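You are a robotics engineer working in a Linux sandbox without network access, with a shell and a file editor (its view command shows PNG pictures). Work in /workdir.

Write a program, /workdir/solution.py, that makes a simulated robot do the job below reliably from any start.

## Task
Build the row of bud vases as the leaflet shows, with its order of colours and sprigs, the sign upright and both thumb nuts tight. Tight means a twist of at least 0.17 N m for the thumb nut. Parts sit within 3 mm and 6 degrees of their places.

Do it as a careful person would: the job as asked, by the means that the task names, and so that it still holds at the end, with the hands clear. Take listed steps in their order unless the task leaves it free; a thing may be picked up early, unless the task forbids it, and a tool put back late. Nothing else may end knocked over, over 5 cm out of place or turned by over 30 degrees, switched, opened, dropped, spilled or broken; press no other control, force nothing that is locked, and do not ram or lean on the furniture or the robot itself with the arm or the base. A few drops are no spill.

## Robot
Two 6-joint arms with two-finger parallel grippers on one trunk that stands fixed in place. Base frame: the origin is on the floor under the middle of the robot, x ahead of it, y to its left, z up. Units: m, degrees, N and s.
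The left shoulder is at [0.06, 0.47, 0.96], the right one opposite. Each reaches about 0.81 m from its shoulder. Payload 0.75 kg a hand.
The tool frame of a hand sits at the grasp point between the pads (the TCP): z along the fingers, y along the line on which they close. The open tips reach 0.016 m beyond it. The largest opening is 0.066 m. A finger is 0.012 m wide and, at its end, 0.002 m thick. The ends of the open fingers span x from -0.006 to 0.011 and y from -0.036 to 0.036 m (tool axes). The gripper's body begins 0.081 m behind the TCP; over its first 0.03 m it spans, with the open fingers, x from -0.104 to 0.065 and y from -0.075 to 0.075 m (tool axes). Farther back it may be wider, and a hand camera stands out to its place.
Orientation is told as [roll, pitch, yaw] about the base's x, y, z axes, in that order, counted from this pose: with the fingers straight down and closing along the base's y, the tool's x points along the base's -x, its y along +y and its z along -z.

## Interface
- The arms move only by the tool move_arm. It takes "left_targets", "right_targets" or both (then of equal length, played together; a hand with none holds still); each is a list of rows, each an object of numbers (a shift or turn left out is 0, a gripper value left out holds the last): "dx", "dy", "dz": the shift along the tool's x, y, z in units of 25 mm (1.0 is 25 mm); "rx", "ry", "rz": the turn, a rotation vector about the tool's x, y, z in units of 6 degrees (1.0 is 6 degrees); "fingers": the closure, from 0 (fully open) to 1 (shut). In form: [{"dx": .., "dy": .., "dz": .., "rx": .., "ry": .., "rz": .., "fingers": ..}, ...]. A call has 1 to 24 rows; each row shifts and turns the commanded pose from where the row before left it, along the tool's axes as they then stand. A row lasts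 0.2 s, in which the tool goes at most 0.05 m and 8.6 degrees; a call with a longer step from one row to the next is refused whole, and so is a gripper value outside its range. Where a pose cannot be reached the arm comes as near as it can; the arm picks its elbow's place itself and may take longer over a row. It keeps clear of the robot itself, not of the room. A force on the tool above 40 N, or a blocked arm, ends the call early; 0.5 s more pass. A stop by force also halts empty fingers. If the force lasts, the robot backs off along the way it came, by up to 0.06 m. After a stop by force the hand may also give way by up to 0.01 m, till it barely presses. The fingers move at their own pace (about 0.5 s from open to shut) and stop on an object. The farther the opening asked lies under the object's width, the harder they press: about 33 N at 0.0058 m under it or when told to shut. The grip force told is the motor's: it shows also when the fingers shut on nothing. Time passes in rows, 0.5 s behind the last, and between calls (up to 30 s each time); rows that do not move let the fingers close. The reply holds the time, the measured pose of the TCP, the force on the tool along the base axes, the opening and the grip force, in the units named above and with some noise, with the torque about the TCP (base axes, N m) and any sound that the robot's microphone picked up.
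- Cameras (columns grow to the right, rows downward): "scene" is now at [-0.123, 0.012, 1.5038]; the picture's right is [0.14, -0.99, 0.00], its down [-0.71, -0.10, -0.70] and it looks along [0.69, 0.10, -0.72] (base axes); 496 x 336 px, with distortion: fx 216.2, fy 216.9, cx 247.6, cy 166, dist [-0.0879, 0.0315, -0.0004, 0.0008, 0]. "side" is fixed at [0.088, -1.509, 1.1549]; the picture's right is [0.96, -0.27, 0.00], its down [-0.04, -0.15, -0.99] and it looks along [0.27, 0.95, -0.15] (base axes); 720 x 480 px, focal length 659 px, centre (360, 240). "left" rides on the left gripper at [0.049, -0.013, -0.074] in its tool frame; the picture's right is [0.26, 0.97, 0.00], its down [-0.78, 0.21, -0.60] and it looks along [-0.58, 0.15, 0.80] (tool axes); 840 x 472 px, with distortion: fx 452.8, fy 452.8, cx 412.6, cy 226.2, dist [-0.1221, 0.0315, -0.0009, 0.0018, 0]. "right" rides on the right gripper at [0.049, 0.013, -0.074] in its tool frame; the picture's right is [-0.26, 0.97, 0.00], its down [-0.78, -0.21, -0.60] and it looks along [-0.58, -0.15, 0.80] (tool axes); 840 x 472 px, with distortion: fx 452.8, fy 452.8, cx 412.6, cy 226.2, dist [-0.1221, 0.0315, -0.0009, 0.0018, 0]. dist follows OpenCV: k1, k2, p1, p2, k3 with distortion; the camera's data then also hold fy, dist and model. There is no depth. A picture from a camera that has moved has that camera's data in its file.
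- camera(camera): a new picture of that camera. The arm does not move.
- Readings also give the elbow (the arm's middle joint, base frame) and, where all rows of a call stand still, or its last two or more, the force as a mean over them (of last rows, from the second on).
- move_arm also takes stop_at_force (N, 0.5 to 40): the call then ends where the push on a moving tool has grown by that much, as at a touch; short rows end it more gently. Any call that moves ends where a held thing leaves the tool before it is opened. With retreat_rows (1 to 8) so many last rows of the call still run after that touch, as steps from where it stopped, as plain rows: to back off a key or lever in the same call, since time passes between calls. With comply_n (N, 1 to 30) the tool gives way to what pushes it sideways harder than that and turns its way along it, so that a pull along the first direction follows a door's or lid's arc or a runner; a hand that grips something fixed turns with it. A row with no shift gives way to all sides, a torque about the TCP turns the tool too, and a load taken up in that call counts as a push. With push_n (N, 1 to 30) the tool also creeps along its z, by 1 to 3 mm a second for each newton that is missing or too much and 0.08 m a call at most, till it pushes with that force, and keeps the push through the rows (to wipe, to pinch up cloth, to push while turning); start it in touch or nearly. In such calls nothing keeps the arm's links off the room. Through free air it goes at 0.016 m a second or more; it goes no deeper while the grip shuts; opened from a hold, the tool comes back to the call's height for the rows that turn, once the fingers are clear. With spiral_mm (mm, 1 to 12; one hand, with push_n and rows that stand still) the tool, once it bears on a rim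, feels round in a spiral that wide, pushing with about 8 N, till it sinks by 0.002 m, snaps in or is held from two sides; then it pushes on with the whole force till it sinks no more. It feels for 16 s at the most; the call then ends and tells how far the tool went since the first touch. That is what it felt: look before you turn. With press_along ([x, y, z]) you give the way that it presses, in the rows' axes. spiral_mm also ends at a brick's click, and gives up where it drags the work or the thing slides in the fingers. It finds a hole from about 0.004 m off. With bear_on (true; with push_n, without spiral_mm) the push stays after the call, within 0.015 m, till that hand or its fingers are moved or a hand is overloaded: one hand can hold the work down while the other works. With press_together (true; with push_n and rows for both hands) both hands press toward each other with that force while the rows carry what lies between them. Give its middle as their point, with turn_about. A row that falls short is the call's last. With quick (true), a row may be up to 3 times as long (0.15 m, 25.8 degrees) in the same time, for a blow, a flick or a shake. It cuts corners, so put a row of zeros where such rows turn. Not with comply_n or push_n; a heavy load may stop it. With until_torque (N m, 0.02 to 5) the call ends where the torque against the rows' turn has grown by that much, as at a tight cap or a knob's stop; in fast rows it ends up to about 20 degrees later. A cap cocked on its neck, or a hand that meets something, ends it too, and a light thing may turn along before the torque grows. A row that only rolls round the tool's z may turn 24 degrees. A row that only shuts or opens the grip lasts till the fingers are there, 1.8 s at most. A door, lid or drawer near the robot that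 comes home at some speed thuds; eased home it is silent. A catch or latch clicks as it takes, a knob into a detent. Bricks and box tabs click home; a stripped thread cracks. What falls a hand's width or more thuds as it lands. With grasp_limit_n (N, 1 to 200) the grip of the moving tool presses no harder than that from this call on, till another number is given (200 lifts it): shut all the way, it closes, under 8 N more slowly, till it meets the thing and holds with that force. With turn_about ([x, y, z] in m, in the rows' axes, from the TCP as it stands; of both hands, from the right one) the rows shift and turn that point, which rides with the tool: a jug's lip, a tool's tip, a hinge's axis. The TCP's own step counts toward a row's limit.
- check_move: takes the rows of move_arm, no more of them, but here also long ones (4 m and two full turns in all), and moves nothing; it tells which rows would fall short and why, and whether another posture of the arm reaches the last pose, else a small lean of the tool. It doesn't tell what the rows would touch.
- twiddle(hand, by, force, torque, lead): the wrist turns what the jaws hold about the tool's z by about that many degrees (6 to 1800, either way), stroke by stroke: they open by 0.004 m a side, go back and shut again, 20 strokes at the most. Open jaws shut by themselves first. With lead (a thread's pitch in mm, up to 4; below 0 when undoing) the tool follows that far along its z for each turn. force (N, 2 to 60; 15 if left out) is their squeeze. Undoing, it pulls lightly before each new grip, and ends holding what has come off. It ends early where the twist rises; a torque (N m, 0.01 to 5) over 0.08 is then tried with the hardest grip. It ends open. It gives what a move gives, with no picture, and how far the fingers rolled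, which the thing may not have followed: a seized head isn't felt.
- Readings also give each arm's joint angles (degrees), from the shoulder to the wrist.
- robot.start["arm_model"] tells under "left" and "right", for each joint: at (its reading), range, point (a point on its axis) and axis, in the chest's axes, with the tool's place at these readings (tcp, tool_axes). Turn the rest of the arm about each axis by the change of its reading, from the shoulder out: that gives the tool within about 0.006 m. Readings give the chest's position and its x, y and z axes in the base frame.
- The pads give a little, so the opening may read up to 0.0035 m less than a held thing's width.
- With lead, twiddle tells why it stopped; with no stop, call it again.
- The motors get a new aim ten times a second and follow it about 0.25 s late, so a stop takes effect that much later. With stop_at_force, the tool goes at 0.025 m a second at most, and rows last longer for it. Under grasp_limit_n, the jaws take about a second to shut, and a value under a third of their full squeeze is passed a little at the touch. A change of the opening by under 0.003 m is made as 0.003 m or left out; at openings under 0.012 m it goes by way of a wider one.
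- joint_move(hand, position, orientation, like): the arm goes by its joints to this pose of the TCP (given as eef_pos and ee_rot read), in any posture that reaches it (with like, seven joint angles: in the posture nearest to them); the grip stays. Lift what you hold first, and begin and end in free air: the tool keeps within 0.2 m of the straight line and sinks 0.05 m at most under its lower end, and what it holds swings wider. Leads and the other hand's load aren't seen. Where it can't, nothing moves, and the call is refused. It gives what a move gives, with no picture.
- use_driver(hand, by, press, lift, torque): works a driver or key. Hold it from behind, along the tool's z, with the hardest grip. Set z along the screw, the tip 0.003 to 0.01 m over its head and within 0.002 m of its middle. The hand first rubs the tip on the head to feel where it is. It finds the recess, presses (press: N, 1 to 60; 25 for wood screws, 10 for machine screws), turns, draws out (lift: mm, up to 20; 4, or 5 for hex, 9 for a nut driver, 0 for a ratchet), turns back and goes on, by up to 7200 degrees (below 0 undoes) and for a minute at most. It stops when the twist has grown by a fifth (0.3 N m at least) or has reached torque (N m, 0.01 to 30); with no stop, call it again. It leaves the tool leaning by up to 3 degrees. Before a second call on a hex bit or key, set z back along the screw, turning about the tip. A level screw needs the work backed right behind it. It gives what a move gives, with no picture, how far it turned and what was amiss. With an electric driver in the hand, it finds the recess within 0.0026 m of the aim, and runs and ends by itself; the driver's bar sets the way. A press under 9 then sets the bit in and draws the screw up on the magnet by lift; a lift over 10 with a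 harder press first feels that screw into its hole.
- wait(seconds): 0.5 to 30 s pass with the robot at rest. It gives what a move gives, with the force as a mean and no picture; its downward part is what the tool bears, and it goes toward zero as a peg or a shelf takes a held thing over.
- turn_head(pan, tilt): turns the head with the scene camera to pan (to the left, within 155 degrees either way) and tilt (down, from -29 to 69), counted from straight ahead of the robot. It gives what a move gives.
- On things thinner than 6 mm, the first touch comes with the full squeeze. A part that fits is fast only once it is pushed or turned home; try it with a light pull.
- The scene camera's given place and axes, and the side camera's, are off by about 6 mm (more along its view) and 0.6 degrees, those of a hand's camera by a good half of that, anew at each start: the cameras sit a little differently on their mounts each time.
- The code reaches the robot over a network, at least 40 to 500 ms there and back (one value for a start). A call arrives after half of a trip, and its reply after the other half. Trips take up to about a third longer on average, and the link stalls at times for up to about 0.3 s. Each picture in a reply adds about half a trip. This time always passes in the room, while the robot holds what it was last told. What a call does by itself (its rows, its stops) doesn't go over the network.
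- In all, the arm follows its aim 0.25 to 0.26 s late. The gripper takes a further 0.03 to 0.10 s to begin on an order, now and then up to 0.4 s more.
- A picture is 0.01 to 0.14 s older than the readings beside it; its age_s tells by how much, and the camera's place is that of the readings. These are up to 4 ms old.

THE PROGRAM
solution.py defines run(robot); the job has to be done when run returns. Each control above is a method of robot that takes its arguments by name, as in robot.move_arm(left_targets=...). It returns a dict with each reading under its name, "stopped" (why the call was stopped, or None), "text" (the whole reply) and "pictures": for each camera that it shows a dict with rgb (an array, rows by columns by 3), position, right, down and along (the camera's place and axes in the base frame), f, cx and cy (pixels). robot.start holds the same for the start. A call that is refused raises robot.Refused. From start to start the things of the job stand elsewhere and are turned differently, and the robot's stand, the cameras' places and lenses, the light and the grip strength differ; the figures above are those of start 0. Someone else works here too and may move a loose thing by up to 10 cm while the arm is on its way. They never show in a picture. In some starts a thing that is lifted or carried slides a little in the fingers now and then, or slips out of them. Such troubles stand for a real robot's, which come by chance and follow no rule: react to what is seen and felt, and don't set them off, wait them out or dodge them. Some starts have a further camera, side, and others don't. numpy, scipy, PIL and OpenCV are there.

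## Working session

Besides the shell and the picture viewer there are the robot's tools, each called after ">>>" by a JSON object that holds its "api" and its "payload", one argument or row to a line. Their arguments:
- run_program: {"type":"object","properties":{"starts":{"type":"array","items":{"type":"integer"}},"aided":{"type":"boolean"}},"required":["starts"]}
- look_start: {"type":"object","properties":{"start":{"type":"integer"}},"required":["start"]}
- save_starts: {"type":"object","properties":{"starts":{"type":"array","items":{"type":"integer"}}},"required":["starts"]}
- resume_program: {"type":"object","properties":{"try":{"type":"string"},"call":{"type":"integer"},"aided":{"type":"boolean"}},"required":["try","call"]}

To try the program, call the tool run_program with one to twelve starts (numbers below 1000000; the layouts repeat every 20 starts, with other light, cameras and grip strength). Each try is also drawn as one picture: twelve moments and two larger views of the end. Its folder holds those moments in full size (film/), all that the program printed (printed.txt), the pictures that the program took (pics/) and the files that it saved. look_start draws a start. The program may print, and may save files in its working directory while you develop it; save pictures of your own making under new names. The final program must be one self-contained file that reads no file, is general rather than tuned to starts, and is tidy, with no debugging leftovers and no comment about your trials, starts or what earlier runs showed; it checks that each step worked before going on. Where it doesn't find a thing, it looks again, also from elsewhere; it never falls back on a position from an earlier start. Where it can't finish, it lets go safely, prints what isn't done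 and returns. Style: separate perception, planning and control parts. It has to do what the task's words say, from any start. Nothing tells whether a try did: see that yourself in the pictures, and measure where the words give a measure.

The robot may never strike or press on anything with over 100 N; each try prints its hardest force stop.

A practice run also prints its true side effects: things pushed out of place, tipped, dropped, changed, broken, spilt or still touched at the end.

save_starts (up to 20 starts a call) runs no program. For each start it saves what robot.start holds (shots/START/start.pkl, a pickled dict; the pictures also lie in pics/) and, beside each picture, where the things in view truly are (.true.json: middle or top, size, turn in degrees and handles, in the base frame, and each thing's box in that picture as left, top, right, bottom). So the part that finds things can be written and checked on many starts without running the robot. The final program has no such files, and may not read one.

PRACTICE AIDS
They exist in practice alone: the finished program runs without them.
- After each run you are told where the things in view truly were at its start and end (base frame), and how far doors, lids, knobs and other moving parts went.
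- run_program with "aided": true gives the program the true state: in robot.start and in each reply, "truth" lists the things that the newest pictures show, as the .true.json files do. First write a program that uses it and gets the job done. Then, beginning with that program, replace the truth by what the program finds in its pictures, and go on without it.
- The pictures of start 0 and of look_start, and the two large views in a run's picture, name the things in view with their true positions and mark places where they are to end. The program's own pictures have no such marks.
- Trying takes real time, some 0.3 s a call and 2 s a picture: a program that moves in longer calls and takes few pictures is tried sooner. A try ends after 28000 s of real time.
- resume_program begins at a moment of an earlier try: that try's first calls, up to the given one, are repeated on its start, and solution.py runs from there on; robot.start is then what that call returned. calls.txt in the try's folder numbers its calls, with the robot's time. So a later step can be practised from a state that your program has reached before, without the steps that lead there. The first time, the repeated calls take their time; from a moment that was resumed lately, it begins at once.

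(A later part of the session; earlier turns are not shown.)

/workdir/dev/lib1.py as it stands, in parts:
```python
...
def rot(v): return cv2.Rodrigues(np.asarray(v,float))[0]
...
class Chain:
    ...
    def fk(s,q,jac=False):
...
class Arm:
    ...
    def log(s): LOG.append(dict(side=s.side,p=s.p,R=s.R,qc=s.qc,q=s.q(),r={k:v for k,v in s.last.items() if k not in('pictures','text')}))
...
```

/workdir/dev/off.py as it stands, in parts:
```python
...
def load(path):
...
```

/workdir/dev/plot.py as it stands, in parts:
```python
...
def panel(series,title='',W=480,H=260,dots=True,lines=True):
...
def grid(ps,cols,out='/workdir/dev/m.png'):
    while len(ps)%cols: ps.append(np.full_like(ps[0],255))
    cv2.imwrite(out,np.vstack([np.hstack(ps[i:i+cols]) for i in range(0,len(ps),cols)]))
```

View /workdir/start0/pics/000_scene.png

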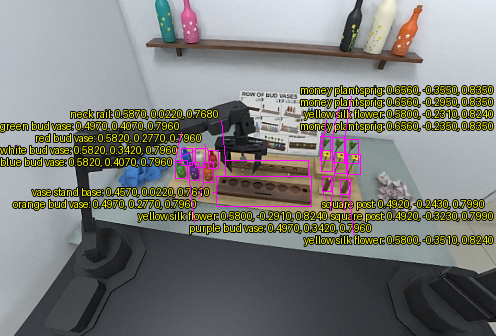

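View /workdir/start0/pics/000_side.png

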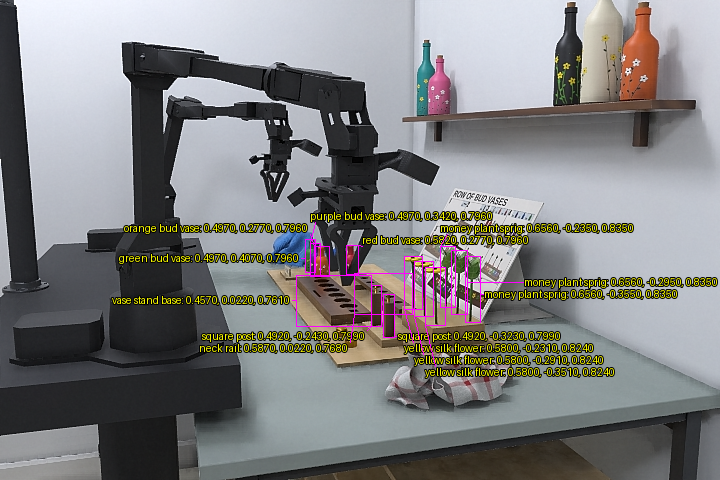

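```bash
cd /workdir; cat dev/a7.py; cat dev/a9.py; cat dev/a10.py; cat dev/plot.py dev/mont.py; cat solution.py; ls runs/004_start1 | head -30; cat shots/0/*scene*.true.json 2>/dev/null | head -80; ls shots/0 pics | head -30
```

```text
from a6 import *
B=build(G);DD={}
if not os.path.exists('DD.pkl'):
  for s in(1,5,8):
    LOG,st=pickle.load(open(f'/workdir/runs/004_start{s}/log.pkl','rb'))
    for side,ks in(('left',range(1,23)),('right',range(27,48))):
        D=[]
        for k in ks:
            d,pic=load(f'/workdir/runs/004_start{s}/snap_{k:03d}.pkl');c,f=fit(pic,C[s,k],B,(3,3));D.append((k,d['q'],pic.told_pose,c,f['cov']))
        DD[s,side]=(Chain(st,side),D)
  pickle.dump(DD,open('DD.pkl','wb'))
DD=pickle.load(open('DD.pkl','rb'))
def links(ch,q):
    R=np.eye(3);t=np.zeros(3);A=[];P=[];Rs=[R]
    for i in range(6):
        A.append(R@ch.ax[i]);P.append(R@ch.pt[i]+t);Ri=rotation(ch.ax[i]*(q[i]-ch.q0[i]));t=t+R@(ch.pt[i]-Ri@ch.pt[i]);R=R@Ri;Rs.append(R)
    return np.array(A),np.array(P),Rs,R@ch.p0+t
def cols(ch,q,t,sg,opt):
    A,P,Rs,tcp=links(ch,q);c=t[:3,3];out=[]
    rot=lambda a,p:np.r_[np.cross(a,c-p),a];tr=lambda a:np.r_[a,0,0,0]
    out+=[(rot(A[i],P[i])*DEG,3) for i in range(6)]
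    out+=[(tr(a)*MM,3) for a in t[:3,:3].T]+[(rot(a,c)*DEG,.3) for a in t[:3,:3].T]
    if 'b' in opt: out+=[(tr(a)*MM,4) for a in np.eye(3)]
    if 't' in opt: out+=[(rot(a,P[0])*DEG,.5) for a in (X,Y)]
    if 'l' in opt: out+=[(tr(unit(P[2]-P[1]))*MM,3),(tr(A[3])*MM,3)]
    if 'g' in opt:
        m=[((P[1]+P[2])/2,1,1.),(P[3],2,.8),((P[5]),5,.9)]
        for i in(1,2,3,4): out.append((rot(A[i],P[i])*DEG*sum(np.cross(p-P[i],-Z*9.8*w)@A[i] for p,l,w in m if l>=i),.3))
    if 'k' in opt: out+=[(rot(A[i],P[i])*DEG*sg[i],.2) for i in range(6)]
    if 'f' in opt:
        for i in range(1,6): out+=[(tr(a)*MM,2) for a in Rs[i].T]+[(rot(a,P[i])*DEG,.4) for a in Rs[i].T]
    return np.array([o[0] for o in out]).T,np.array([o[1] for o in out])
if __name__=='__main__':
 for opt in sys.argv[1:]:
  print('==',opt)
  for key,(ch,D) in DD.items():
    rows=[]
    for i,(k,q,t,c,cov) in enumerate(D):
        J,sig=cols(ch,q,t,np.sign(q-D[i-1][1])*(i>0),opt);rows.append((J,difference(c,t),np.linalg.inv(cov+np.diag(np.repeat([.0002,.0005],3)**2)),t))
    H=sum(J.T@W@J for J,e,W,t in rows)+np.diag(sig**-2.);x=np.linalg.solve(H,sum(J.T@W@e for J,e,W,t in rows))
    R=np.array([e-J@x for J,e,W,t in rows]);chi=np.array([r@w[2]@r for r,w in zip(R,rows)])
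    tip=np.array([r[:3]+np.cross(r[3:],w[3][:3,2]*.17) for r,w in zip(R,rows)])*1e3
    print(key,'chi med %.1f'%np.median(chi),'tip',np.sqrt((tip**2).mean(0)).round(2),' '.join(f'{v:.2f}' for v in x) if 'v' in opt else '')
from a6 import *
from scipy.optimize import minimize
MO={'left':pose((.049,-.013,-.074),rotation(np.array([-31.144,-23.996,72.453])*DEG)),'right':pose((.049,.013,-.074),rotation(np.array([-25.681,-33.402,100.803])*DEG))}
for k in MO: print(MO[k].round(4).tolist())
F=dict(xa=-0.7,xb=8.9,xc=-14,xd=19.5,yf=23,yb=23,yi=0,y0=0,t=1.5,za=16,yi2=0)
def finger(F,sg):
    g=type('g',(),F)
    tip=np.array([(g.xa,g.y0,g.za),(g.xb,g.y0,16),(g.xb,g.t,16),(g.xa,g.t,g.za)])*(1,sg,1);root=np.array([(g.xc,g.yi,-36),(g.xd,g.yi2,-36),(g.xd,g.yf,-36),(g.xc,g.yb,-36)])*(1,sg,1)
    N=[unit(np.cross(root[i]-tip[i],root[(i+1)%4]-tip[i]))*sg for i in range(4)]
    s=Shape(0.7)
    for i in range(4):
        s.line(tip[i],tip[i]+(root[i]-tip[i])*.85,N[i],N[i-1])
    s.line(tip[0],tip[1],N[0],Z)
    return s
def bodies(F,w): return {sg:(finger(F,sg),pose((0,sg*w/2,0))) for sg in(-1,1)}
S=[]
for s in range(20):
    st=pickle.load(open(f'/workdir/shots/{s}/start.pkl','rb'))
    for side in MO:
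        l=[(st['pictures'][side],.066)]
        if s in(1,5,8):
            for k in ((22,23) if side=='left' else (47,48)):
                d=pickle.load(open(f'/workdir/runs/004_start{s}/snap_{k:03d}.pkl','rb'));l.append((d['pic'],d['reading'][side+'_grip_width']))
        S.append([s,side,l,MO[side]])
for e in S:
    pic=Picture(e[2][0][0]);pic.faintest=6;B=bodies(F,.066);best=[]
    for dx in(-.004,0,.004):
        for dy in(-.004,0,.004):
            c,f=fit(pic,shifted(e[3],(dx,dy,0)),B,(25,12,6),prior=(.003,.003));best.append((f['w'].sum(),dx,dy,c))
    e[3]=max(best)[3]
keys=list(F)
for reach in(12,10,8,6,5,4,3,3):
    H=np.eye(len(keys))*.1;bb=np.zeros(len(keys));tot=[];back=[]
    for e in S:
        W0=np.diag(np.repeat([.002,.004],3)**-2.)*3;Hcc=W0.copy();bc=W0@difference(e[3],MO[e[1]]);Hcg=0
        for p,w in e[2]:
            pic=Picture(p);B=bodies(F,w);cam=e[3];f=samples(pic,cam,B);g=grad(pic,cam,f);J=np.c_[g,np.cross(f['W']-cam[:3,3],g)]
            off,cl=pic.edges_across(f['uv'],f['n'],reach);ww=cl**3*np.exp(-.5*(off/reach*2)**2);ww/=ww.sum(1,keepdims=True)+.1;t=(ww*off).sum(1);ww=ww.sum(1);tot.append(ww.mean())
            Jg=np.zeros((len(ww),len(keys)))
            for j,k in enumerate(keys):
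                for bi,(sg,(sh,T)) in enumerate(bodies({**F,k:F[k]+1e-4},w).items()):
                    m=f['b']==bi;eye=carry(inverse(T),cam[:3,3]);P=sh.outline(eye)[0];P0=B[sg][0].outline(eye)[0]
                    if len(P)==len(P0): Jg[m,j]=((P-P0)[f['i'][m]]*g[m]).sum(1)*1e4
            Hcc+=J.T@(J*ww[:,None]);bc+=J.T@t;Hcg=Hcg+J.T@(Jg*ww[:,None]);H+=Jg.T@(Jg*ww[:,None]);bb+=Jg.T@t
        K=np.linalg.solve(Hcc,Hcg);H-=Hcg.T@K;bb-=K.T@bc;back.append((np.linalg.solve(Hcc,bc),K))
    dg=np.linalg.solve(H,bb)
    for k,v in zip(keys,dg):F[k]+=v
    for e,(a,K) in zip(S,back): e[3]=displaced(e[3],-(a-K@dg))
    print(reach,np.mean(tot).round(2),np.min(tot).round(2))
print({k:round(float(v),2) for k,v in F.items()})
E=np.array([difference(e[3],MO[e[1]]) for e in S])/np.repeat([MM,DEG],3);print(E[::2].mean(0),E[1::2].mean(0),E.std(0))
for e,x in zip(S,E):
    if e[0] in(1,5,8): print(e[0],e[1],e[3][:3,:3].T@x[:3],e[3][:3,:3].T@x[3:])
grid([draw(Picture(p),e[3],bodies(F,w),gap=8) for e in(S[10],S[3]) for p,w in e[2][1:]],2)
from a7 import *
out=[[[],[]] for _ in range(6)]
def torques(ch,q):
    A,P,Rs,tcp=links(ch,q);m=[((P[1]+P[2])/2,1,1.),(P[3],2,.8),((P[5]),5,.9)]
    return np.array([sum(np.cross(p-P[i],-Z*9.8*w)@A[i] for p,l,w in m if l>=i) for i in range(6)])
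ps=[]
for j in range(6):
    ser=[]
    for s in(1,5,8):
      LOG,st=pickle.load(open(f'/workdir/runs/004_start{s}/log.pkl','rb'))
      for side in('left','right'):
        ch=Chain(st,side);l=[x for x in LOG if x['side']==side][:-4]
        D=np.array([(torques(ch,b['q'])[j],(b['qc']-a['qc'])[j]/DEG,(b['q']-b['qc'])[j]/DEG) for a,b in zip(l,l[1:])]);D=D[np.abs(D[:,1])>2]
        A=np.c_[np.ones(len(D)),D[:,0],np.sign(D[:,1]),np.sign(D[:,1])*np.abs(D[:,0])];x=np.linalg.solve(A.T@A+1e-3*np.eye(4),A.T@D[:,2])
        print(j,s,side,x,(D[:,2]-A@x).std().round(2))
        ser.append((D[:,0] if j in(1,2,4) else np.clip(D[:,1],-20,20),D[:,2]))
    ps.append(panel(ser,f'j{j}',lines=False))
grid(ps,3)
import numpy as np, cv2
COL=[(200,0,0),(0,0,220),(0,150,0),(0,140,220),(180,0,180),(120,120,0),(0,0,0)]
def panel(series,title='',W=480,H=260,dots=True,lines=True):
    im=np.full((H,W,3),255,np.uint8)
    xs=np.concatenate([np.asarray(s[0],float) for s in series]);ys=np.concatenate([np.asarray(s[1],float) for s in series])
    x0,x1,y0,y1=xs.min(),xs.max()+1e-9,ys.min(),ys.max()+1e-9
    f=lambda x,y:(int(45+(x-x0)/(x1-x0)*(W-55)),int(H-20-(y-y0)/(y1-y0)*(H-40)))
    for t in np.linspace(0,1,5):
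        y=y0+t*(y1-y0);x=x0+t*(x1-x0)
        cv2.line(im,f(x0,y),f(x1,y),(225,225,225));cv2.putText(im,f'{y:.3g}',(0,f(x0,y)[1]+4),0,0.36,(0,0,0))
        cv2.line(im,f(x,y0),f(x,y1),(225,225,225));cv2.putText(im,f'{x:.3g}',(f(x,y0)[0]-15,H-5),0,0.36,(0,0,0))
    for k,(x,y) in enumerate(series):
        P=[f(a,b) for a,b in zip(x,y)]
        if lines: cv2.polylines(im,[np.array(P)],False,COL[k%7],1,cv2.LINE_AA)
        if dots:
            for p in P: cv2.circle(im,p,2,COL[k%7],-1)
    cv2.putText(im,title,(50,13),0,0.45,(0,0,0)); return im
def grid(ps,cols,out='/workdir/dev/m.png'):
    while len(ps)%cols: ps.append(np.full_like(ps[0],255))
    cv2.imwrite(out,np.vstack([np.hstack(ps[i:i+cols]) for i in range(0,len(ps),cols)]))
import sys
from PIL import Image, ImageDraw
# usage: mont.py out cols scale rot files...
out,cols,sc,rot=sys.argv[1],int(sys.argv[2]),float(sys.argv[3]),int(sys.argv[4])
fs=sys.argv[5:]
ims=[Image.open(f).convert('RGB').rotate(rot,expand=True) for f in fs]
ims=[i.resize((int(i.width*sc),int(i.height*sc)),Image.LANCZOS) for i in ims]
W=max(i.width for i in ims);H=max(i.height for i in ims)
m=Image.new('RGB',(W*cols,H*((len(ims)+cols-1)//cols)))
for k,i in enumerate(ims):
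    ImageDraw.Draw(i).text((2,2),fs[k].split('/')[-1],fill=(255,0,255))
    m.paste(i,(k%cols*W,k//cols*H))
m.save(out)
import sys; sys.path.insert(0,'/workdir/dev')
from lib1 import *
def run(robot):
    L=Arm(robot,'left'); R=Arm(robot,'right')
    R.jmove([0.25,-0.55,1.05],[0,0,0]); L.jmove([0.36,0.2,1.0],[0,0,0])
    A=L; A.go([0.45,0.15,0.93],hand(-30,15),hold=3); q=A.qc.copy()
    for k in range(6): A.send([A.ch.fk(q)])
    for j in (0,1,2,4):
        for d in [.1]*16+[-.1]*(26 if j==1 else 16)+[.1]*(0 if j==1 else 12):
            q=q+np.radians(d)*np.eye(6)[j]; A.send([A.ch.fk(q)])
    for k in range(10): A.send([A.ch.fk(q)]*5)
    dump(robot)
calls.txt
film
film.png
log.pkl
pics
printed.txt
snap_000.jpg
snap_000.pkl
snap_001.jpg
snap_001.pkl
snap_002.jpg
snap_002.pkl
snap_003.jpg
snap_003.pkl
snap_004.jpg
snap_004.pkl
snap_005.jpg
snap_005.pkl
snap_006.jpg
snap_006.pkl
snap_007.jpg
snap_007.pkl
snap_008.jpg
snap_008.pkl
snap_009.jpg
snap_009.pkl
snap_010.jpg
snap_010.pkl
snap_011.jpg
snap_011.pkl
pics:

shots/0:
pics
start.pkl
```

```bash
cd /workdir; python3 dev/mont.py dev/m.png 4 0.55 180 runs/004_start1/snap_00{1,3,5,7,9}.jpg runs/004_start1/snap_01{2,5,8}.jpg runs/004_start1/snap_02{1,4,7,9}.jpg runs/004_start1/snap_03{1,3,5,7,9}.jpg runs/004_start1/snap_04{1,3,5}.jpg; ls shots/0/pics; python3 -c "
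import json
d=json.load(open('shots/0/pics/000_scene.true.json'));print(json.dumps(d)[:1500])"
```

```text
000_left.json
000_left.png
000_left.true.json
000_right.json
000_right.png
000_right.true.json
000_scene.json
000_scene.png
000_scene.true.json
000_side.json
000_side.png
000_side.true.json
{"time_s": 0.0, "things": [{"name": "vase stand base", "centre": [0.457, 0.022, 0.761], "size": [0.4, 0.09, 0.024], "yaw": -90.0, "tilt": 0, "foot_top_z": [0.749, 0.773], "box": [216, 176, 311, 206]}, {"name": "square post", "centre": [0.492, -0.243, 0.799], "size": [0.018, 0.018, 0.1], "yaw": -90.0, "tilt": 0, "foot_top_z": [0.749, 0.849], "box": [322, 176, 331, 191]}, {"name": "square post", "centre": [0.492, -0.323, 0.799], "size": [0.018, 0.018, 0.1], "yaw": -90.0, "tilt": 0, "foot_top_z": [0.749, 0.849], "box": [340, 179, 350, 194]}, {"name": "red bud vase", "centre": [0.582, 0.277, 0.796], "size": [0.04, 0.04, 0.094], "yaw": -90.0, "tilt": 0, "foot_top_z": [0.749, 0.843], "box": [208, 150, 218, 168]}, {"name": "money plant sprig", "centre": [0.656, -0.235, 0.835], "size": [0.038, 0.036, 0.172], "yaw": -90.0, "tilt": 3, "foot_top_z": [0.748, 0.922], "box": [320, 136, 330, 160]}, {"name": "orange bud vase", "centre": [0.497, 0.277, 0.796], "size": [0.04, 0.04, 0.094], "yaw": -40.0, "tilt": 0, "foot_top_z": [0.749, 0.843], "box": [203, 162, 213, 182]}, {"name": "yellow silk flower", "centre": [0.58, -0.231, 0.824], "size": [0.038, 0.036, 0.15], "yaw": -90.0, "tilt": 3, "foot_top_z": [0.748, 0.9], "box": [321, 150, 332, 171]}, {"name": "white bud vase", "centre": [0.582, 0.342, 0.796], "size": [0.04, 0.04, 0.094], "yaw": 10.0, "tilt": 0, "foot_top_z": [0.749, 0.843], "box": [195, 148, 205, 167]}, {"name": "money plant sprig", "centre": [0.656, -0.295, 0.835], "size": [0.038
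```

View /workdir/dev/m.png

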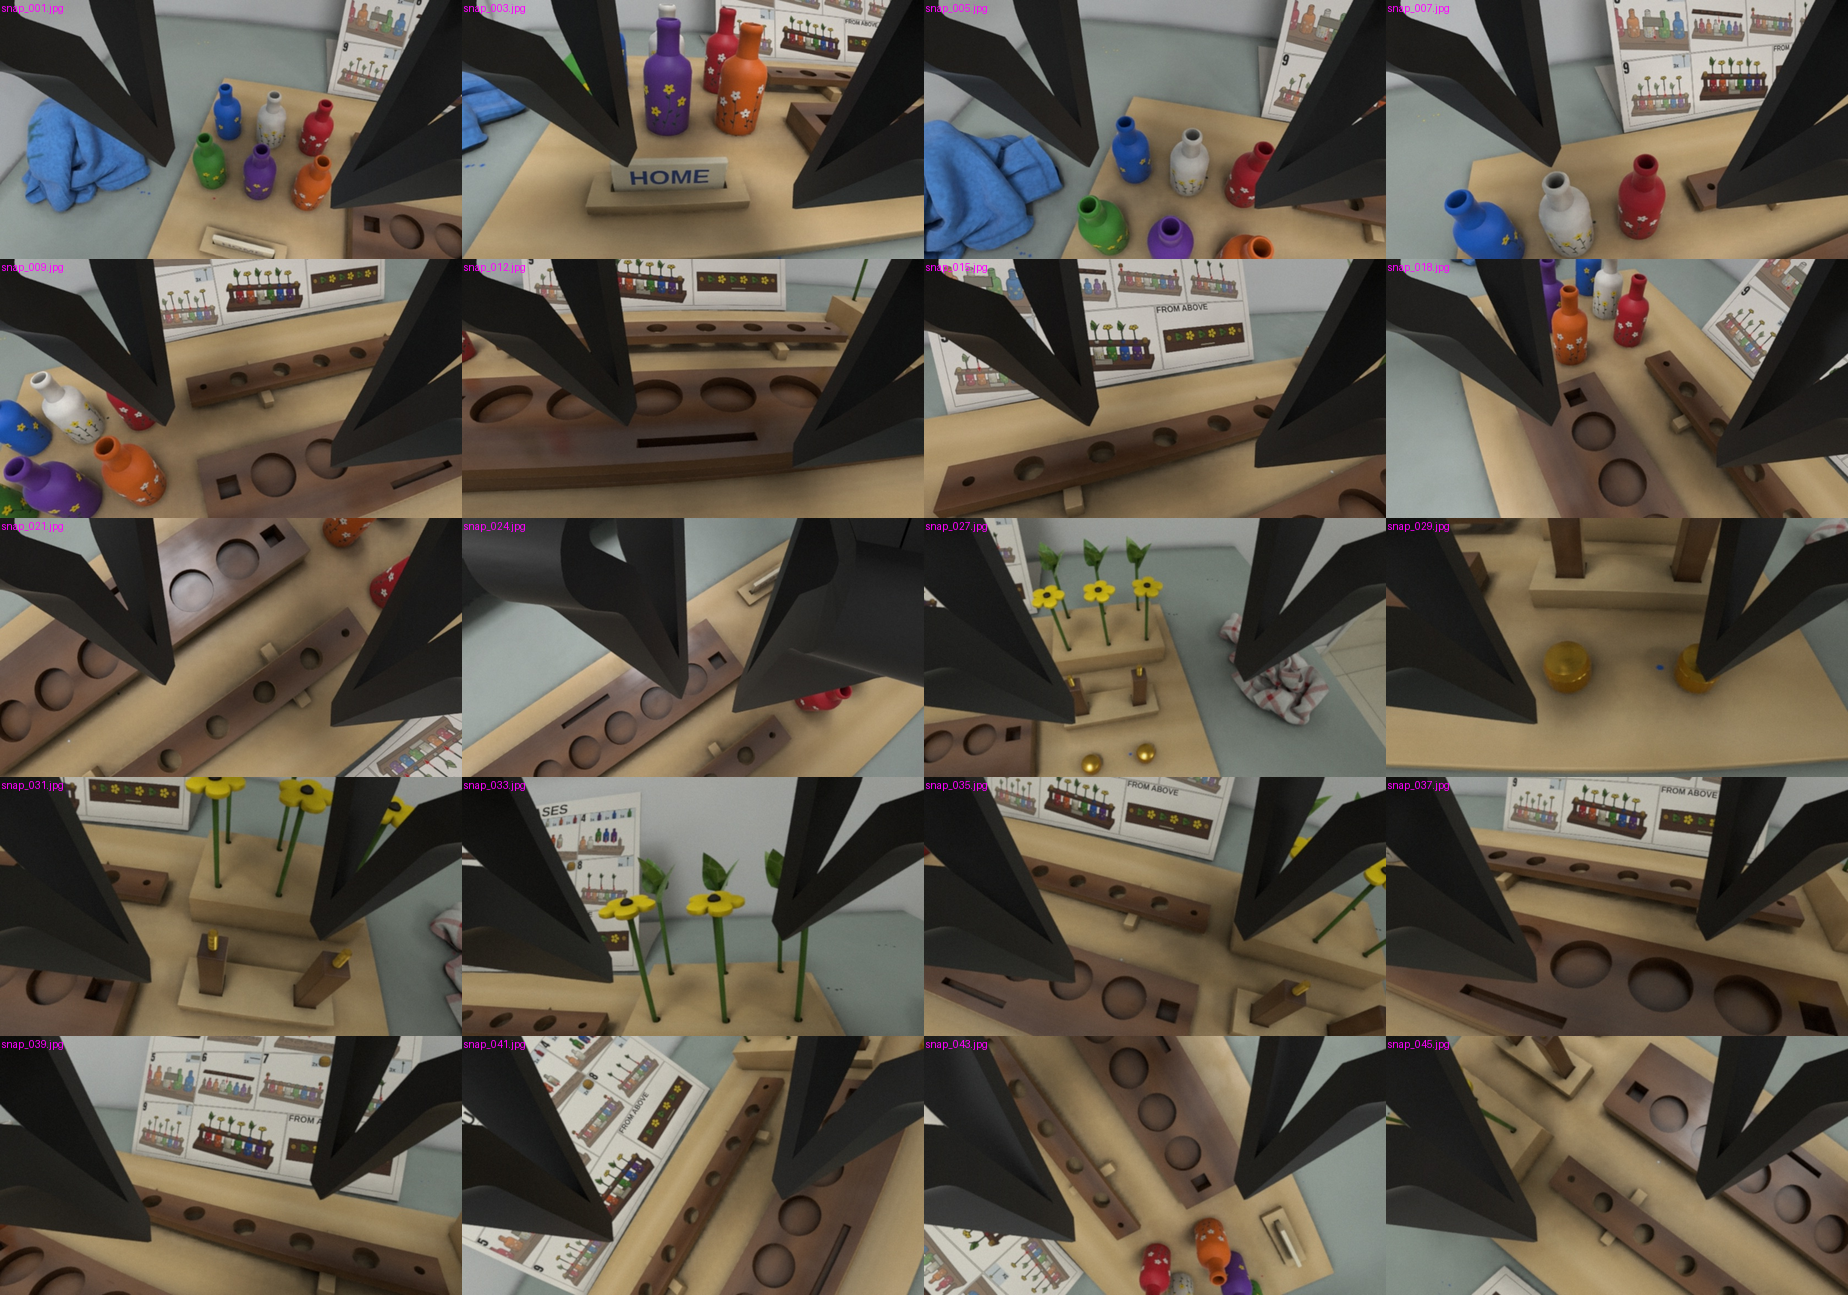

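```bash
cd /workdir/dev; cat > a13.py <<'E'
from lib1 import *
from plot import *
for s in (0,7):
  st=pickle.load(open(f'/workdir/shots/{s}/start.pkl','rb'))
  for side in('left','right'):
    ch=Chain(st,side);R=np.eye(3);t=np.zeros(3);print(s,side,np.degrees(ch.q0))
    for i in range(6):
        print((R@ch.ax[i]).round(4),(R@ch.pt[i]+t).round(4),np.degrees(ch.lim[i]).round(1));Ri=rot(ch.ax[i]*(-ch.q0[i]));t=t+R@(ch.pt[i]-Ri@ch.pt[i]);R=R@Ri
    print((R@ch.p0+t).round(4),(R@ch.R0).round(3).tolist())
LOG,st=pickle.load(open('/workdir/runs/005_start2/log.pkl','rb'))
L=[x for x in LOG if x['side']=='left'][1:]
q=np.degrees([x['q'] for x in L]);qc=np.degrees([x['qc'] for x in L]);n=np.arange(len(L))
grid([panel([(n,qc[:,j]-qc[0,j]),(n,q[:,j]-qc[0,j])],f'j{j}',W=800,H=300) for j in range(6)],2)
print(L[5]['r']);print(np.diff([x['r']['clock'] for x in L])[:10])
E
python3 a13.py
```

```text
0 left [53.34 23.55 67.24  0.02 90.5  53.02]
[ 0.  0. -1.] [0.06   0.47   0.9119] [-175.  175.]
[-0.  1.  0.] [0.06 0.47 0.96] [-104.   70.]
[-0.  1.  0.] [0.1196 0.47   1.26  ] [  2. 178.]
[-0.  0. -1.] [0.1196 0.47   1.46  ] [-175.  175.]
[0. 1. 0.] [0.1196 0.47   1.56  ] [-105.  126.]
[-0.0001 -0.     -1.    ] [0.1196 0.47   1.6647] [-175.  175.]
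[0.1195 0.47   1.7597] [[1.0, 0.001, -0.001], [-0.001, 1.0, -0.0], [0.001, 0.0, 1.0]]
0 right [-51.65   2.55  98.5   -0.1   80.48 -51.48]
[0. 0. 1.] [ 0.06   -0.47    0.9119] [-175.  175.]
[-0.0001  1.      0.    ] [ 0.06 -0.47  0.96] [-104.   70.]
[-0.0001  1.     -0.    ] [ 0.1195 -0.47    1.2599] [  2. 178.]
[ 0.     -0.0001  1.    ] [ 0.1195 -0.47    1.46  ] [-175.  175.]
[0.     1.     0.0001] [ 0.1195 -0.47    1.56  ] [-105.  126.]
[-0.     -0.0001  1.    ] [ 0.1196 -0.47    1.6648] [-175.  175.]
[ 0.1194 -0.47    1.7597] [[1.0, -0.001, -0.001], [0.001, 1.0, -0.0], [0.001, 0.0, 1.0]]
7 left [ 60.55  18.29  61.22   0.07 101.77  60.31]
[ 0.  0. -1.] [0.06  0.47  0.912] [-175.  175.]
[-0.  1.  0.] [0.06 0.47 0.96] [-104.   70.]
[-0.  1.  0.] [0.1195 0.47   1.26  ] [  2. 178.]
[ 0. -0. -1.] [0.1195 0.47   1.4601] [-175.  175.]
[-0.  1.  0.] [0.1195 0.47   1.56  ] [-105.  126.]
[ 0.0001  0.     -1.    ] [0.1195 0.47   1.6648] [-175.  175.]
[0.1195 0.47   1.7598] [[1.0, 0.001, -0.001], [-0.001, 1.0, -0.0], [0.001, 0.0, 1.0]]
7 right [38.88  1.02 81.38  0.03 98.77 38.64]
[0. 0. 1.] [ 0.06   -0.47    0.9119] [-175.  175.]
[0. 1. 0.] [ 0.06 -0.47  0.96] [-104.   70.]
[0. 1. 0.] [ 0.1195 -0.47    1.26  ] [  2. 178.]
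[0.0002 0.     1.    ] [ 0.1196 -0.47    1.4601] [-175.  175.]
[-0.0001  1.      0.    ] [ 0.1196 -0.47    1.56  ] [-105.  126.]
[ 0.0001 -0.      1.    ] [ 0.1196 -0.47    1.6648] [-175.  175.]
[ 0.1196 -0.47    1.7598] [[1.0, -0.001, -0.001], [0.001, 1.0, -0.0], [0.001, 0.0, 1.0]]
{'stopped': None, 'clock': 9.5, 'left_eef_pos': [0.4443, 0.1518, 0.9207], 'left_ee_rot': [0.2, -13.5, -30.1], 'left_force': [-6.7, 4.7, 1.8], 'left_mean force': [-6.03, 4.17, 0.52], 'left_wrist_torque': [0.09, 0.15, 0.05], 'left_grip_width': 0.066, 'left_grasp_force': 0.1, 'left_joint angles': [40.7, 22.6, 0.0, 86.8, -3.2, 57.5, 12.0], 'left_elbow': [0.189, 0.359, 1.2141], 'right_eef_pos': [0.2497, -0.5513, 1.0469], 'right_ee_rot': [0.3, 0.7, 0.2], 'right_force': [2.6, -2.7, 1.8], 'right_mean force': [3.06, -3.19, 1.54], 'right_wrist_torque': [-0.02, -0.09, 0.1], 'right_grip_width': 0.066, 'right_grasp_force': 0.0, 'right_joint angles': [-23.2, -28.5, 0.0, 119.5, 0.0, 89.8, -23.4], 'right_elbow': [-0.023, -0.4341, 1.2519], "left joints allow a turn about the tool's z of": [180.0, -160.0], 'chest position': [0.0, 0.0, 0.9601], 'chest axes': [[1.0, 0.0, 0.0], [0.0, 1.0, 0.0], [0.0, 0.0, 1.0]], 'head pan, tilt': [-1.1, 36.2]}
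[0.9 0.8 0.9 0.9 0.9 0.9 0.9 0.9 0.8 0.9]
```

View /workdir/dev/m.png

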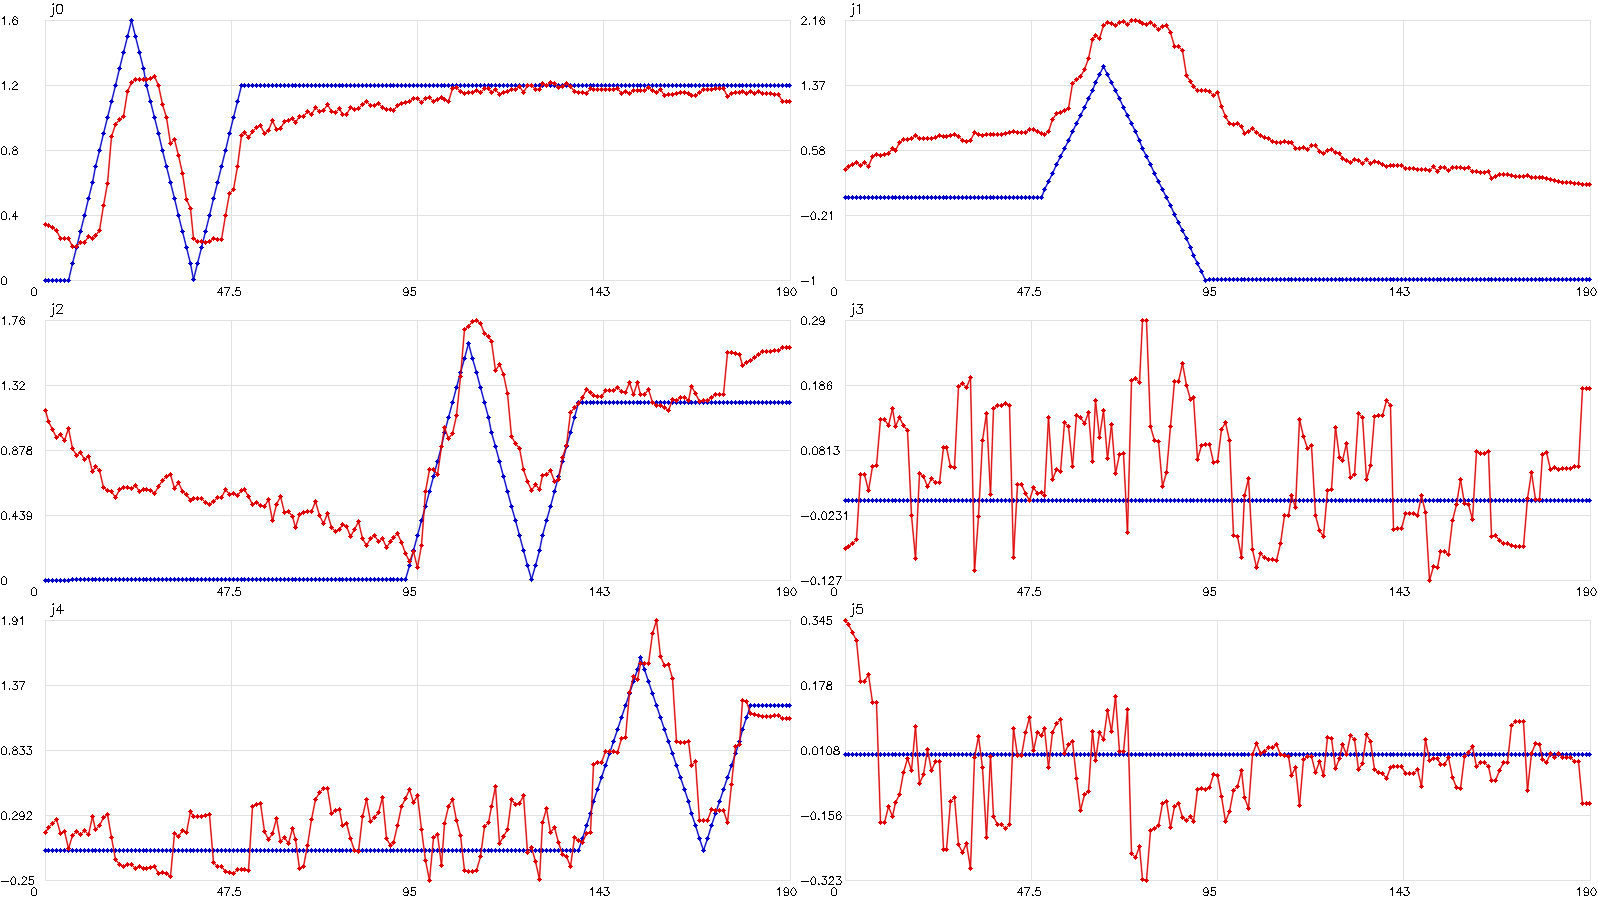

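```bash
cd /workdir/dev; cat > a14.py <<'E'
from lib1 import *
from plot import *
LOG,st=pickle.load(open('/workdir/runs/005_start2/log.pkl','rb'))
ch=Chain(st,'left')
L=[x for x in LOG if x['side']=='left'][1:]
q=np.degrees([x['q'] for x in L]);qc=np.degrees([x['qc'] for x in L]);n=np.arange(len(L))
T=np.array([ch.fk(x['q'],True)[2].T@np.r_[x['r']['left_force'],x['r']['left_wrist_torque']] for x in L])
for j in range(6): print(j,np.polyfit((q-qc)[:,j],T[:,j],1))
grid([panel([((q-qc)[:,j],T[:,j])],f'j{j}',W=500,H=260,lines=False) for j in range(6)],3)
E
python3 a14.py
```

```text
0 [1.07298518 0.04748445]
1 [ 0.72876033 -0.51450797]
2 [ 3.85003161 -1.25280917]
3 [-0.02303583 -0.04102872]
4 [ 1.55281827 -0.19766208]
5 [ 0.09647766 -0.00958615]
```

View /workdir/dev/m.png

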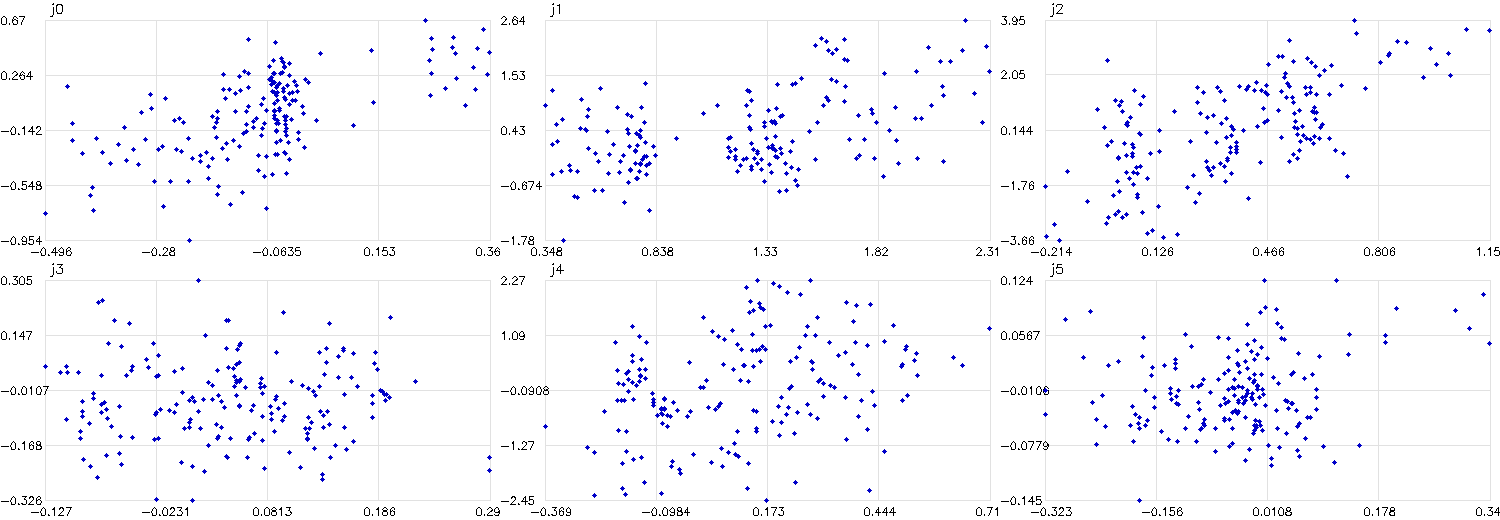

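```bash
cd /workdir; ls src; python3 dev/mont.py dev/m.png 2 1.1 180 runs/004_start5/snap_0{29,31,33,12}.jpg
```

```text
a_math.py
b_shape.py
d_picture.py
```

View /workdir/dev/m.png

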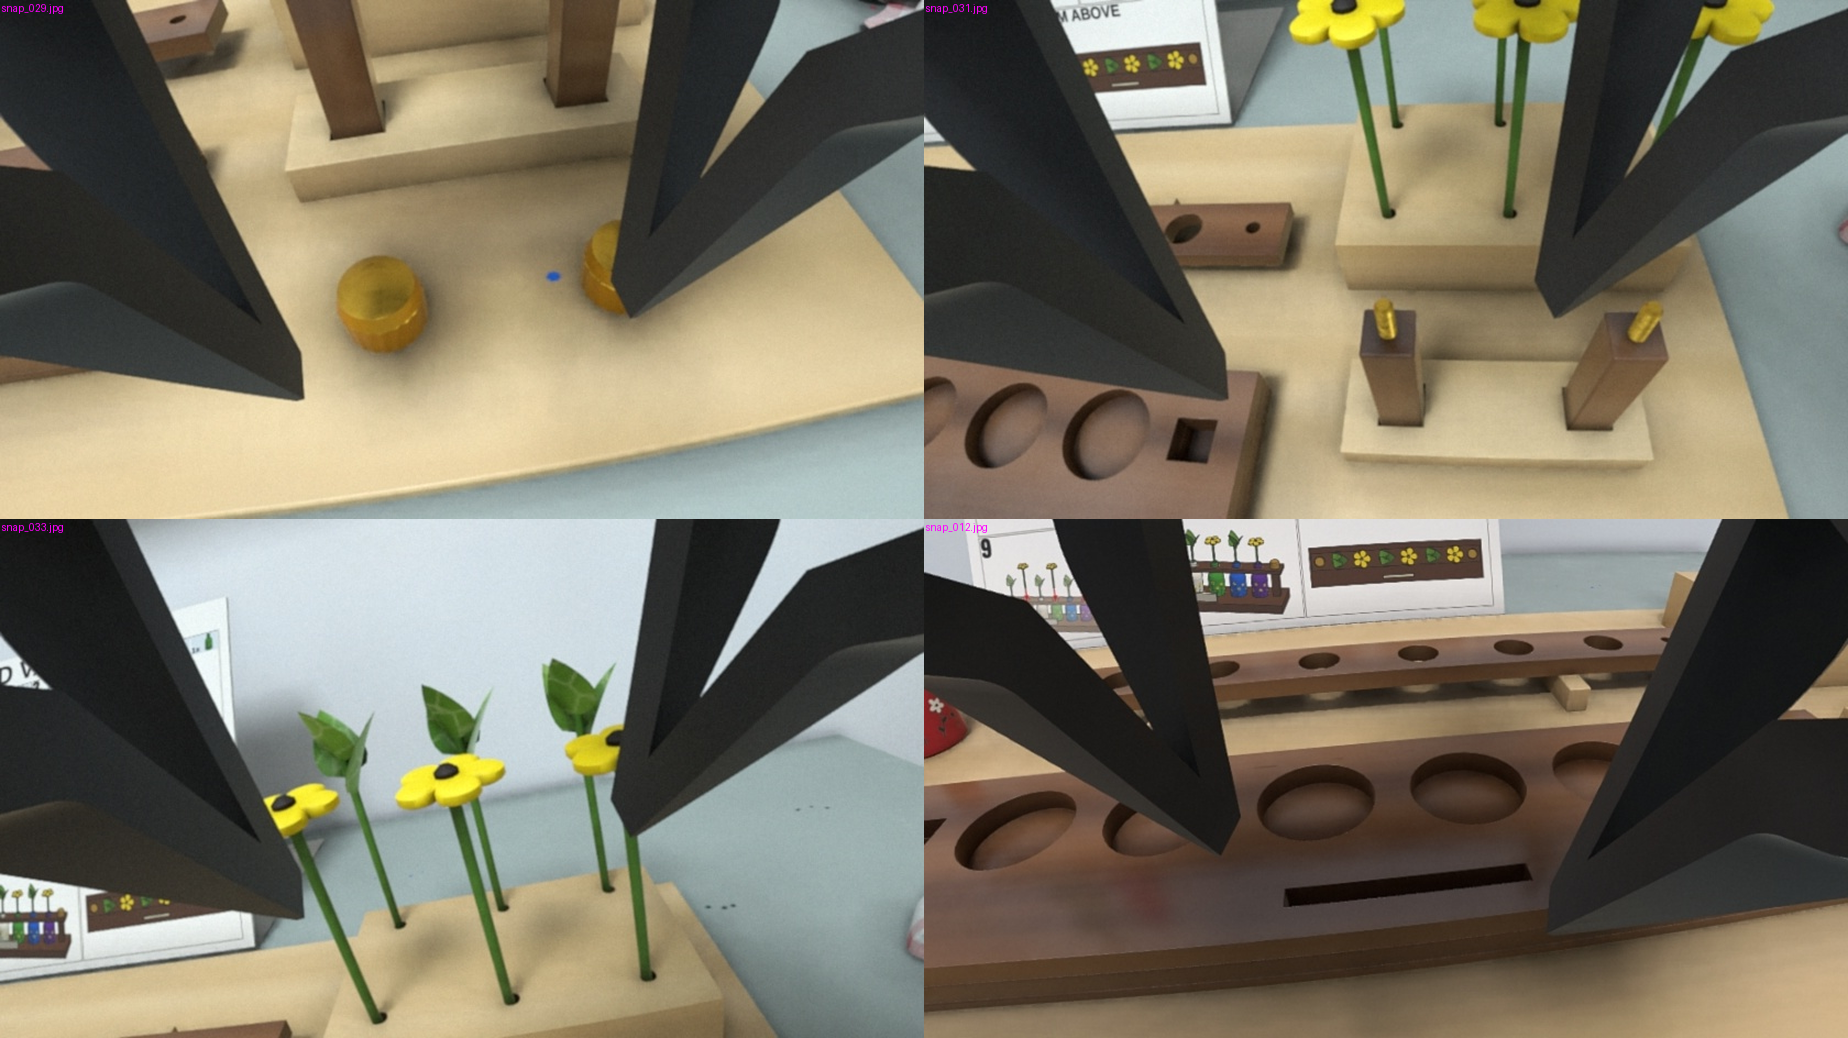

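```bash
cd /workdir/dev; cat > a15.py <<'E'
import json,glob,numpy as np
np.set_printoptions(suppress=True,linewidth=250)
for s in range(20):
    T={}
    for f in glob.glob(f'/workdir/shots/{s}/pics/*.true.json'):
        for t in json.load(open(f))['things']: T[(t['name'],*t['centre'])]=t
    b=[t for t in T.values() if 'base' in t['name']][0];a=np.radians(b['yaw']+90);c=np.array(b['centre'])
    if s in(0,1,2,11,12,16,17):
        print(s,b['centre'],b['yaw'],len(T))
        print('  ',' '.join(f"{t['name'][:3]}({(t['centre'][0]-c[0])*1e3:.0f},{(t['centre'][1]-c[1])*1e3:.0f})" for t in sorted(T.values(),key=lambda t:(t['name'],t['centre'][1]))))
    else: print(s,b['centre'],b['yaw'],len(T))
E
python3 a15.py
```

```text
0 [0.457, 0.022, 0.761] -90.0 16
   blu(125,385) gre(40,385) mon(199,-377) mon(199,-317) mon(199,-257) nec(130,0) ora(40,255) pur(40,320) red(125,255) squ(35,-345) squ(35,-265) vas(0,0) whi(125,320) yel(123,-373) yel(123,-313) yel(123,-253)
1 [0.457, 0.022, 0.761] -90.0 16
   blu(125,385) gre(40,385) mon(199,-377) mon(199,-317) mon(199,-257) nec(130,0) ora(40,255) pur(40,320) red(125,255) squ(35,-345) squ(35,-265) vas(0,0) whi(125,320) yel(123,-373) yel(123,-313) yel(123,-253)
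2 [0.457, 0.022, 0.761] -90.0 16
   blu(125,385) gre(40,385) mon(199,-377) mon(199,-317) mon(199,-257) nec(130,0) ora(40,255) pur(40,320) red(125,255) squ(35,-345) squ(35,-265) vas(0,0) whi(125,320) yel(123,-373) yel(123,-313) yel(123,-253)
3 [0.457, 0.022, 0.761] -90.0 16
4 [0.457, 0.022, 0.761] -90.0 16
5 [0.457, 0.022, 0.761] -90.0 16
6 [0.457, 0.022, 0.761] -90.0 16
7 [0.457, 0.022, 0.761] -90.0 16
8 [0.457, 0.022, 0.761] -90.0 16
9 [0.457, 0.022, 0.761] -90.0 16
10 [0.457, 0.022, 0.761] -90.0 16
11 [0.45, 0.024, 0.761] -90.0 16
   blu(125,385) gre(40,385) mon(200,-377) mon(200,-317) mon(200,-257) nec(130,0) ora(40,255) pur(40,320) red(125,255) squ(36,-345) squ(36,-265) vas(0,0) whi(125,320) yel(124,-372) yel(124,-312) yel(124,-252)
12 [0.448, 0.025, 0.761] -90.0 16
   blu(125,385) gre(40,385) mon(198,-378) mon(198,-318) mon(198,-258) nec(130,0) ora(40,255) pur(40,320) red(125,255) squ(35,-345) squ(35,-265) vas(0,0) whi(125,320) yel(123,-373) yel(123,-313) yel(123,-253)
13 [0.457, 0.022, 0.761] -90.0 16
14 [0.457, 0.022, 0.761] -90.0 16
15 [0.457, 0.022, 0.761] -90.0 16
16 [0.449, 0.017, 0.761] -91.0 16
   blu(130,383) gre(46,384) mon(194,-380) mon(194,-320) mon(195,-260) nec(130,-2) ora(44,255) pur(45,319) red(129,253) squ(30,-345) squ(32,-265) vas(0,0) whi(130,318) yel(118,-374) yel(119,-314) yel(119,-254)
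17 [0.441, 0.018, 0.761] -89.0 16
   blu(119,387) gre(34,386) mon(204,-374) mon(203,-314) mon(202,-254) nec(130,2) ora(36,256) pur(35,321) red(121,257) squ(40,-344) squ(39,-264) vas(0,0) whi(120,322) yel(128,-371) yel(127,-311) yel(126,-251)
18 [0.457, 0.022, 0.761] -90.0 16
19 [0.457, 0.022, 0.761] -90.0 16
```

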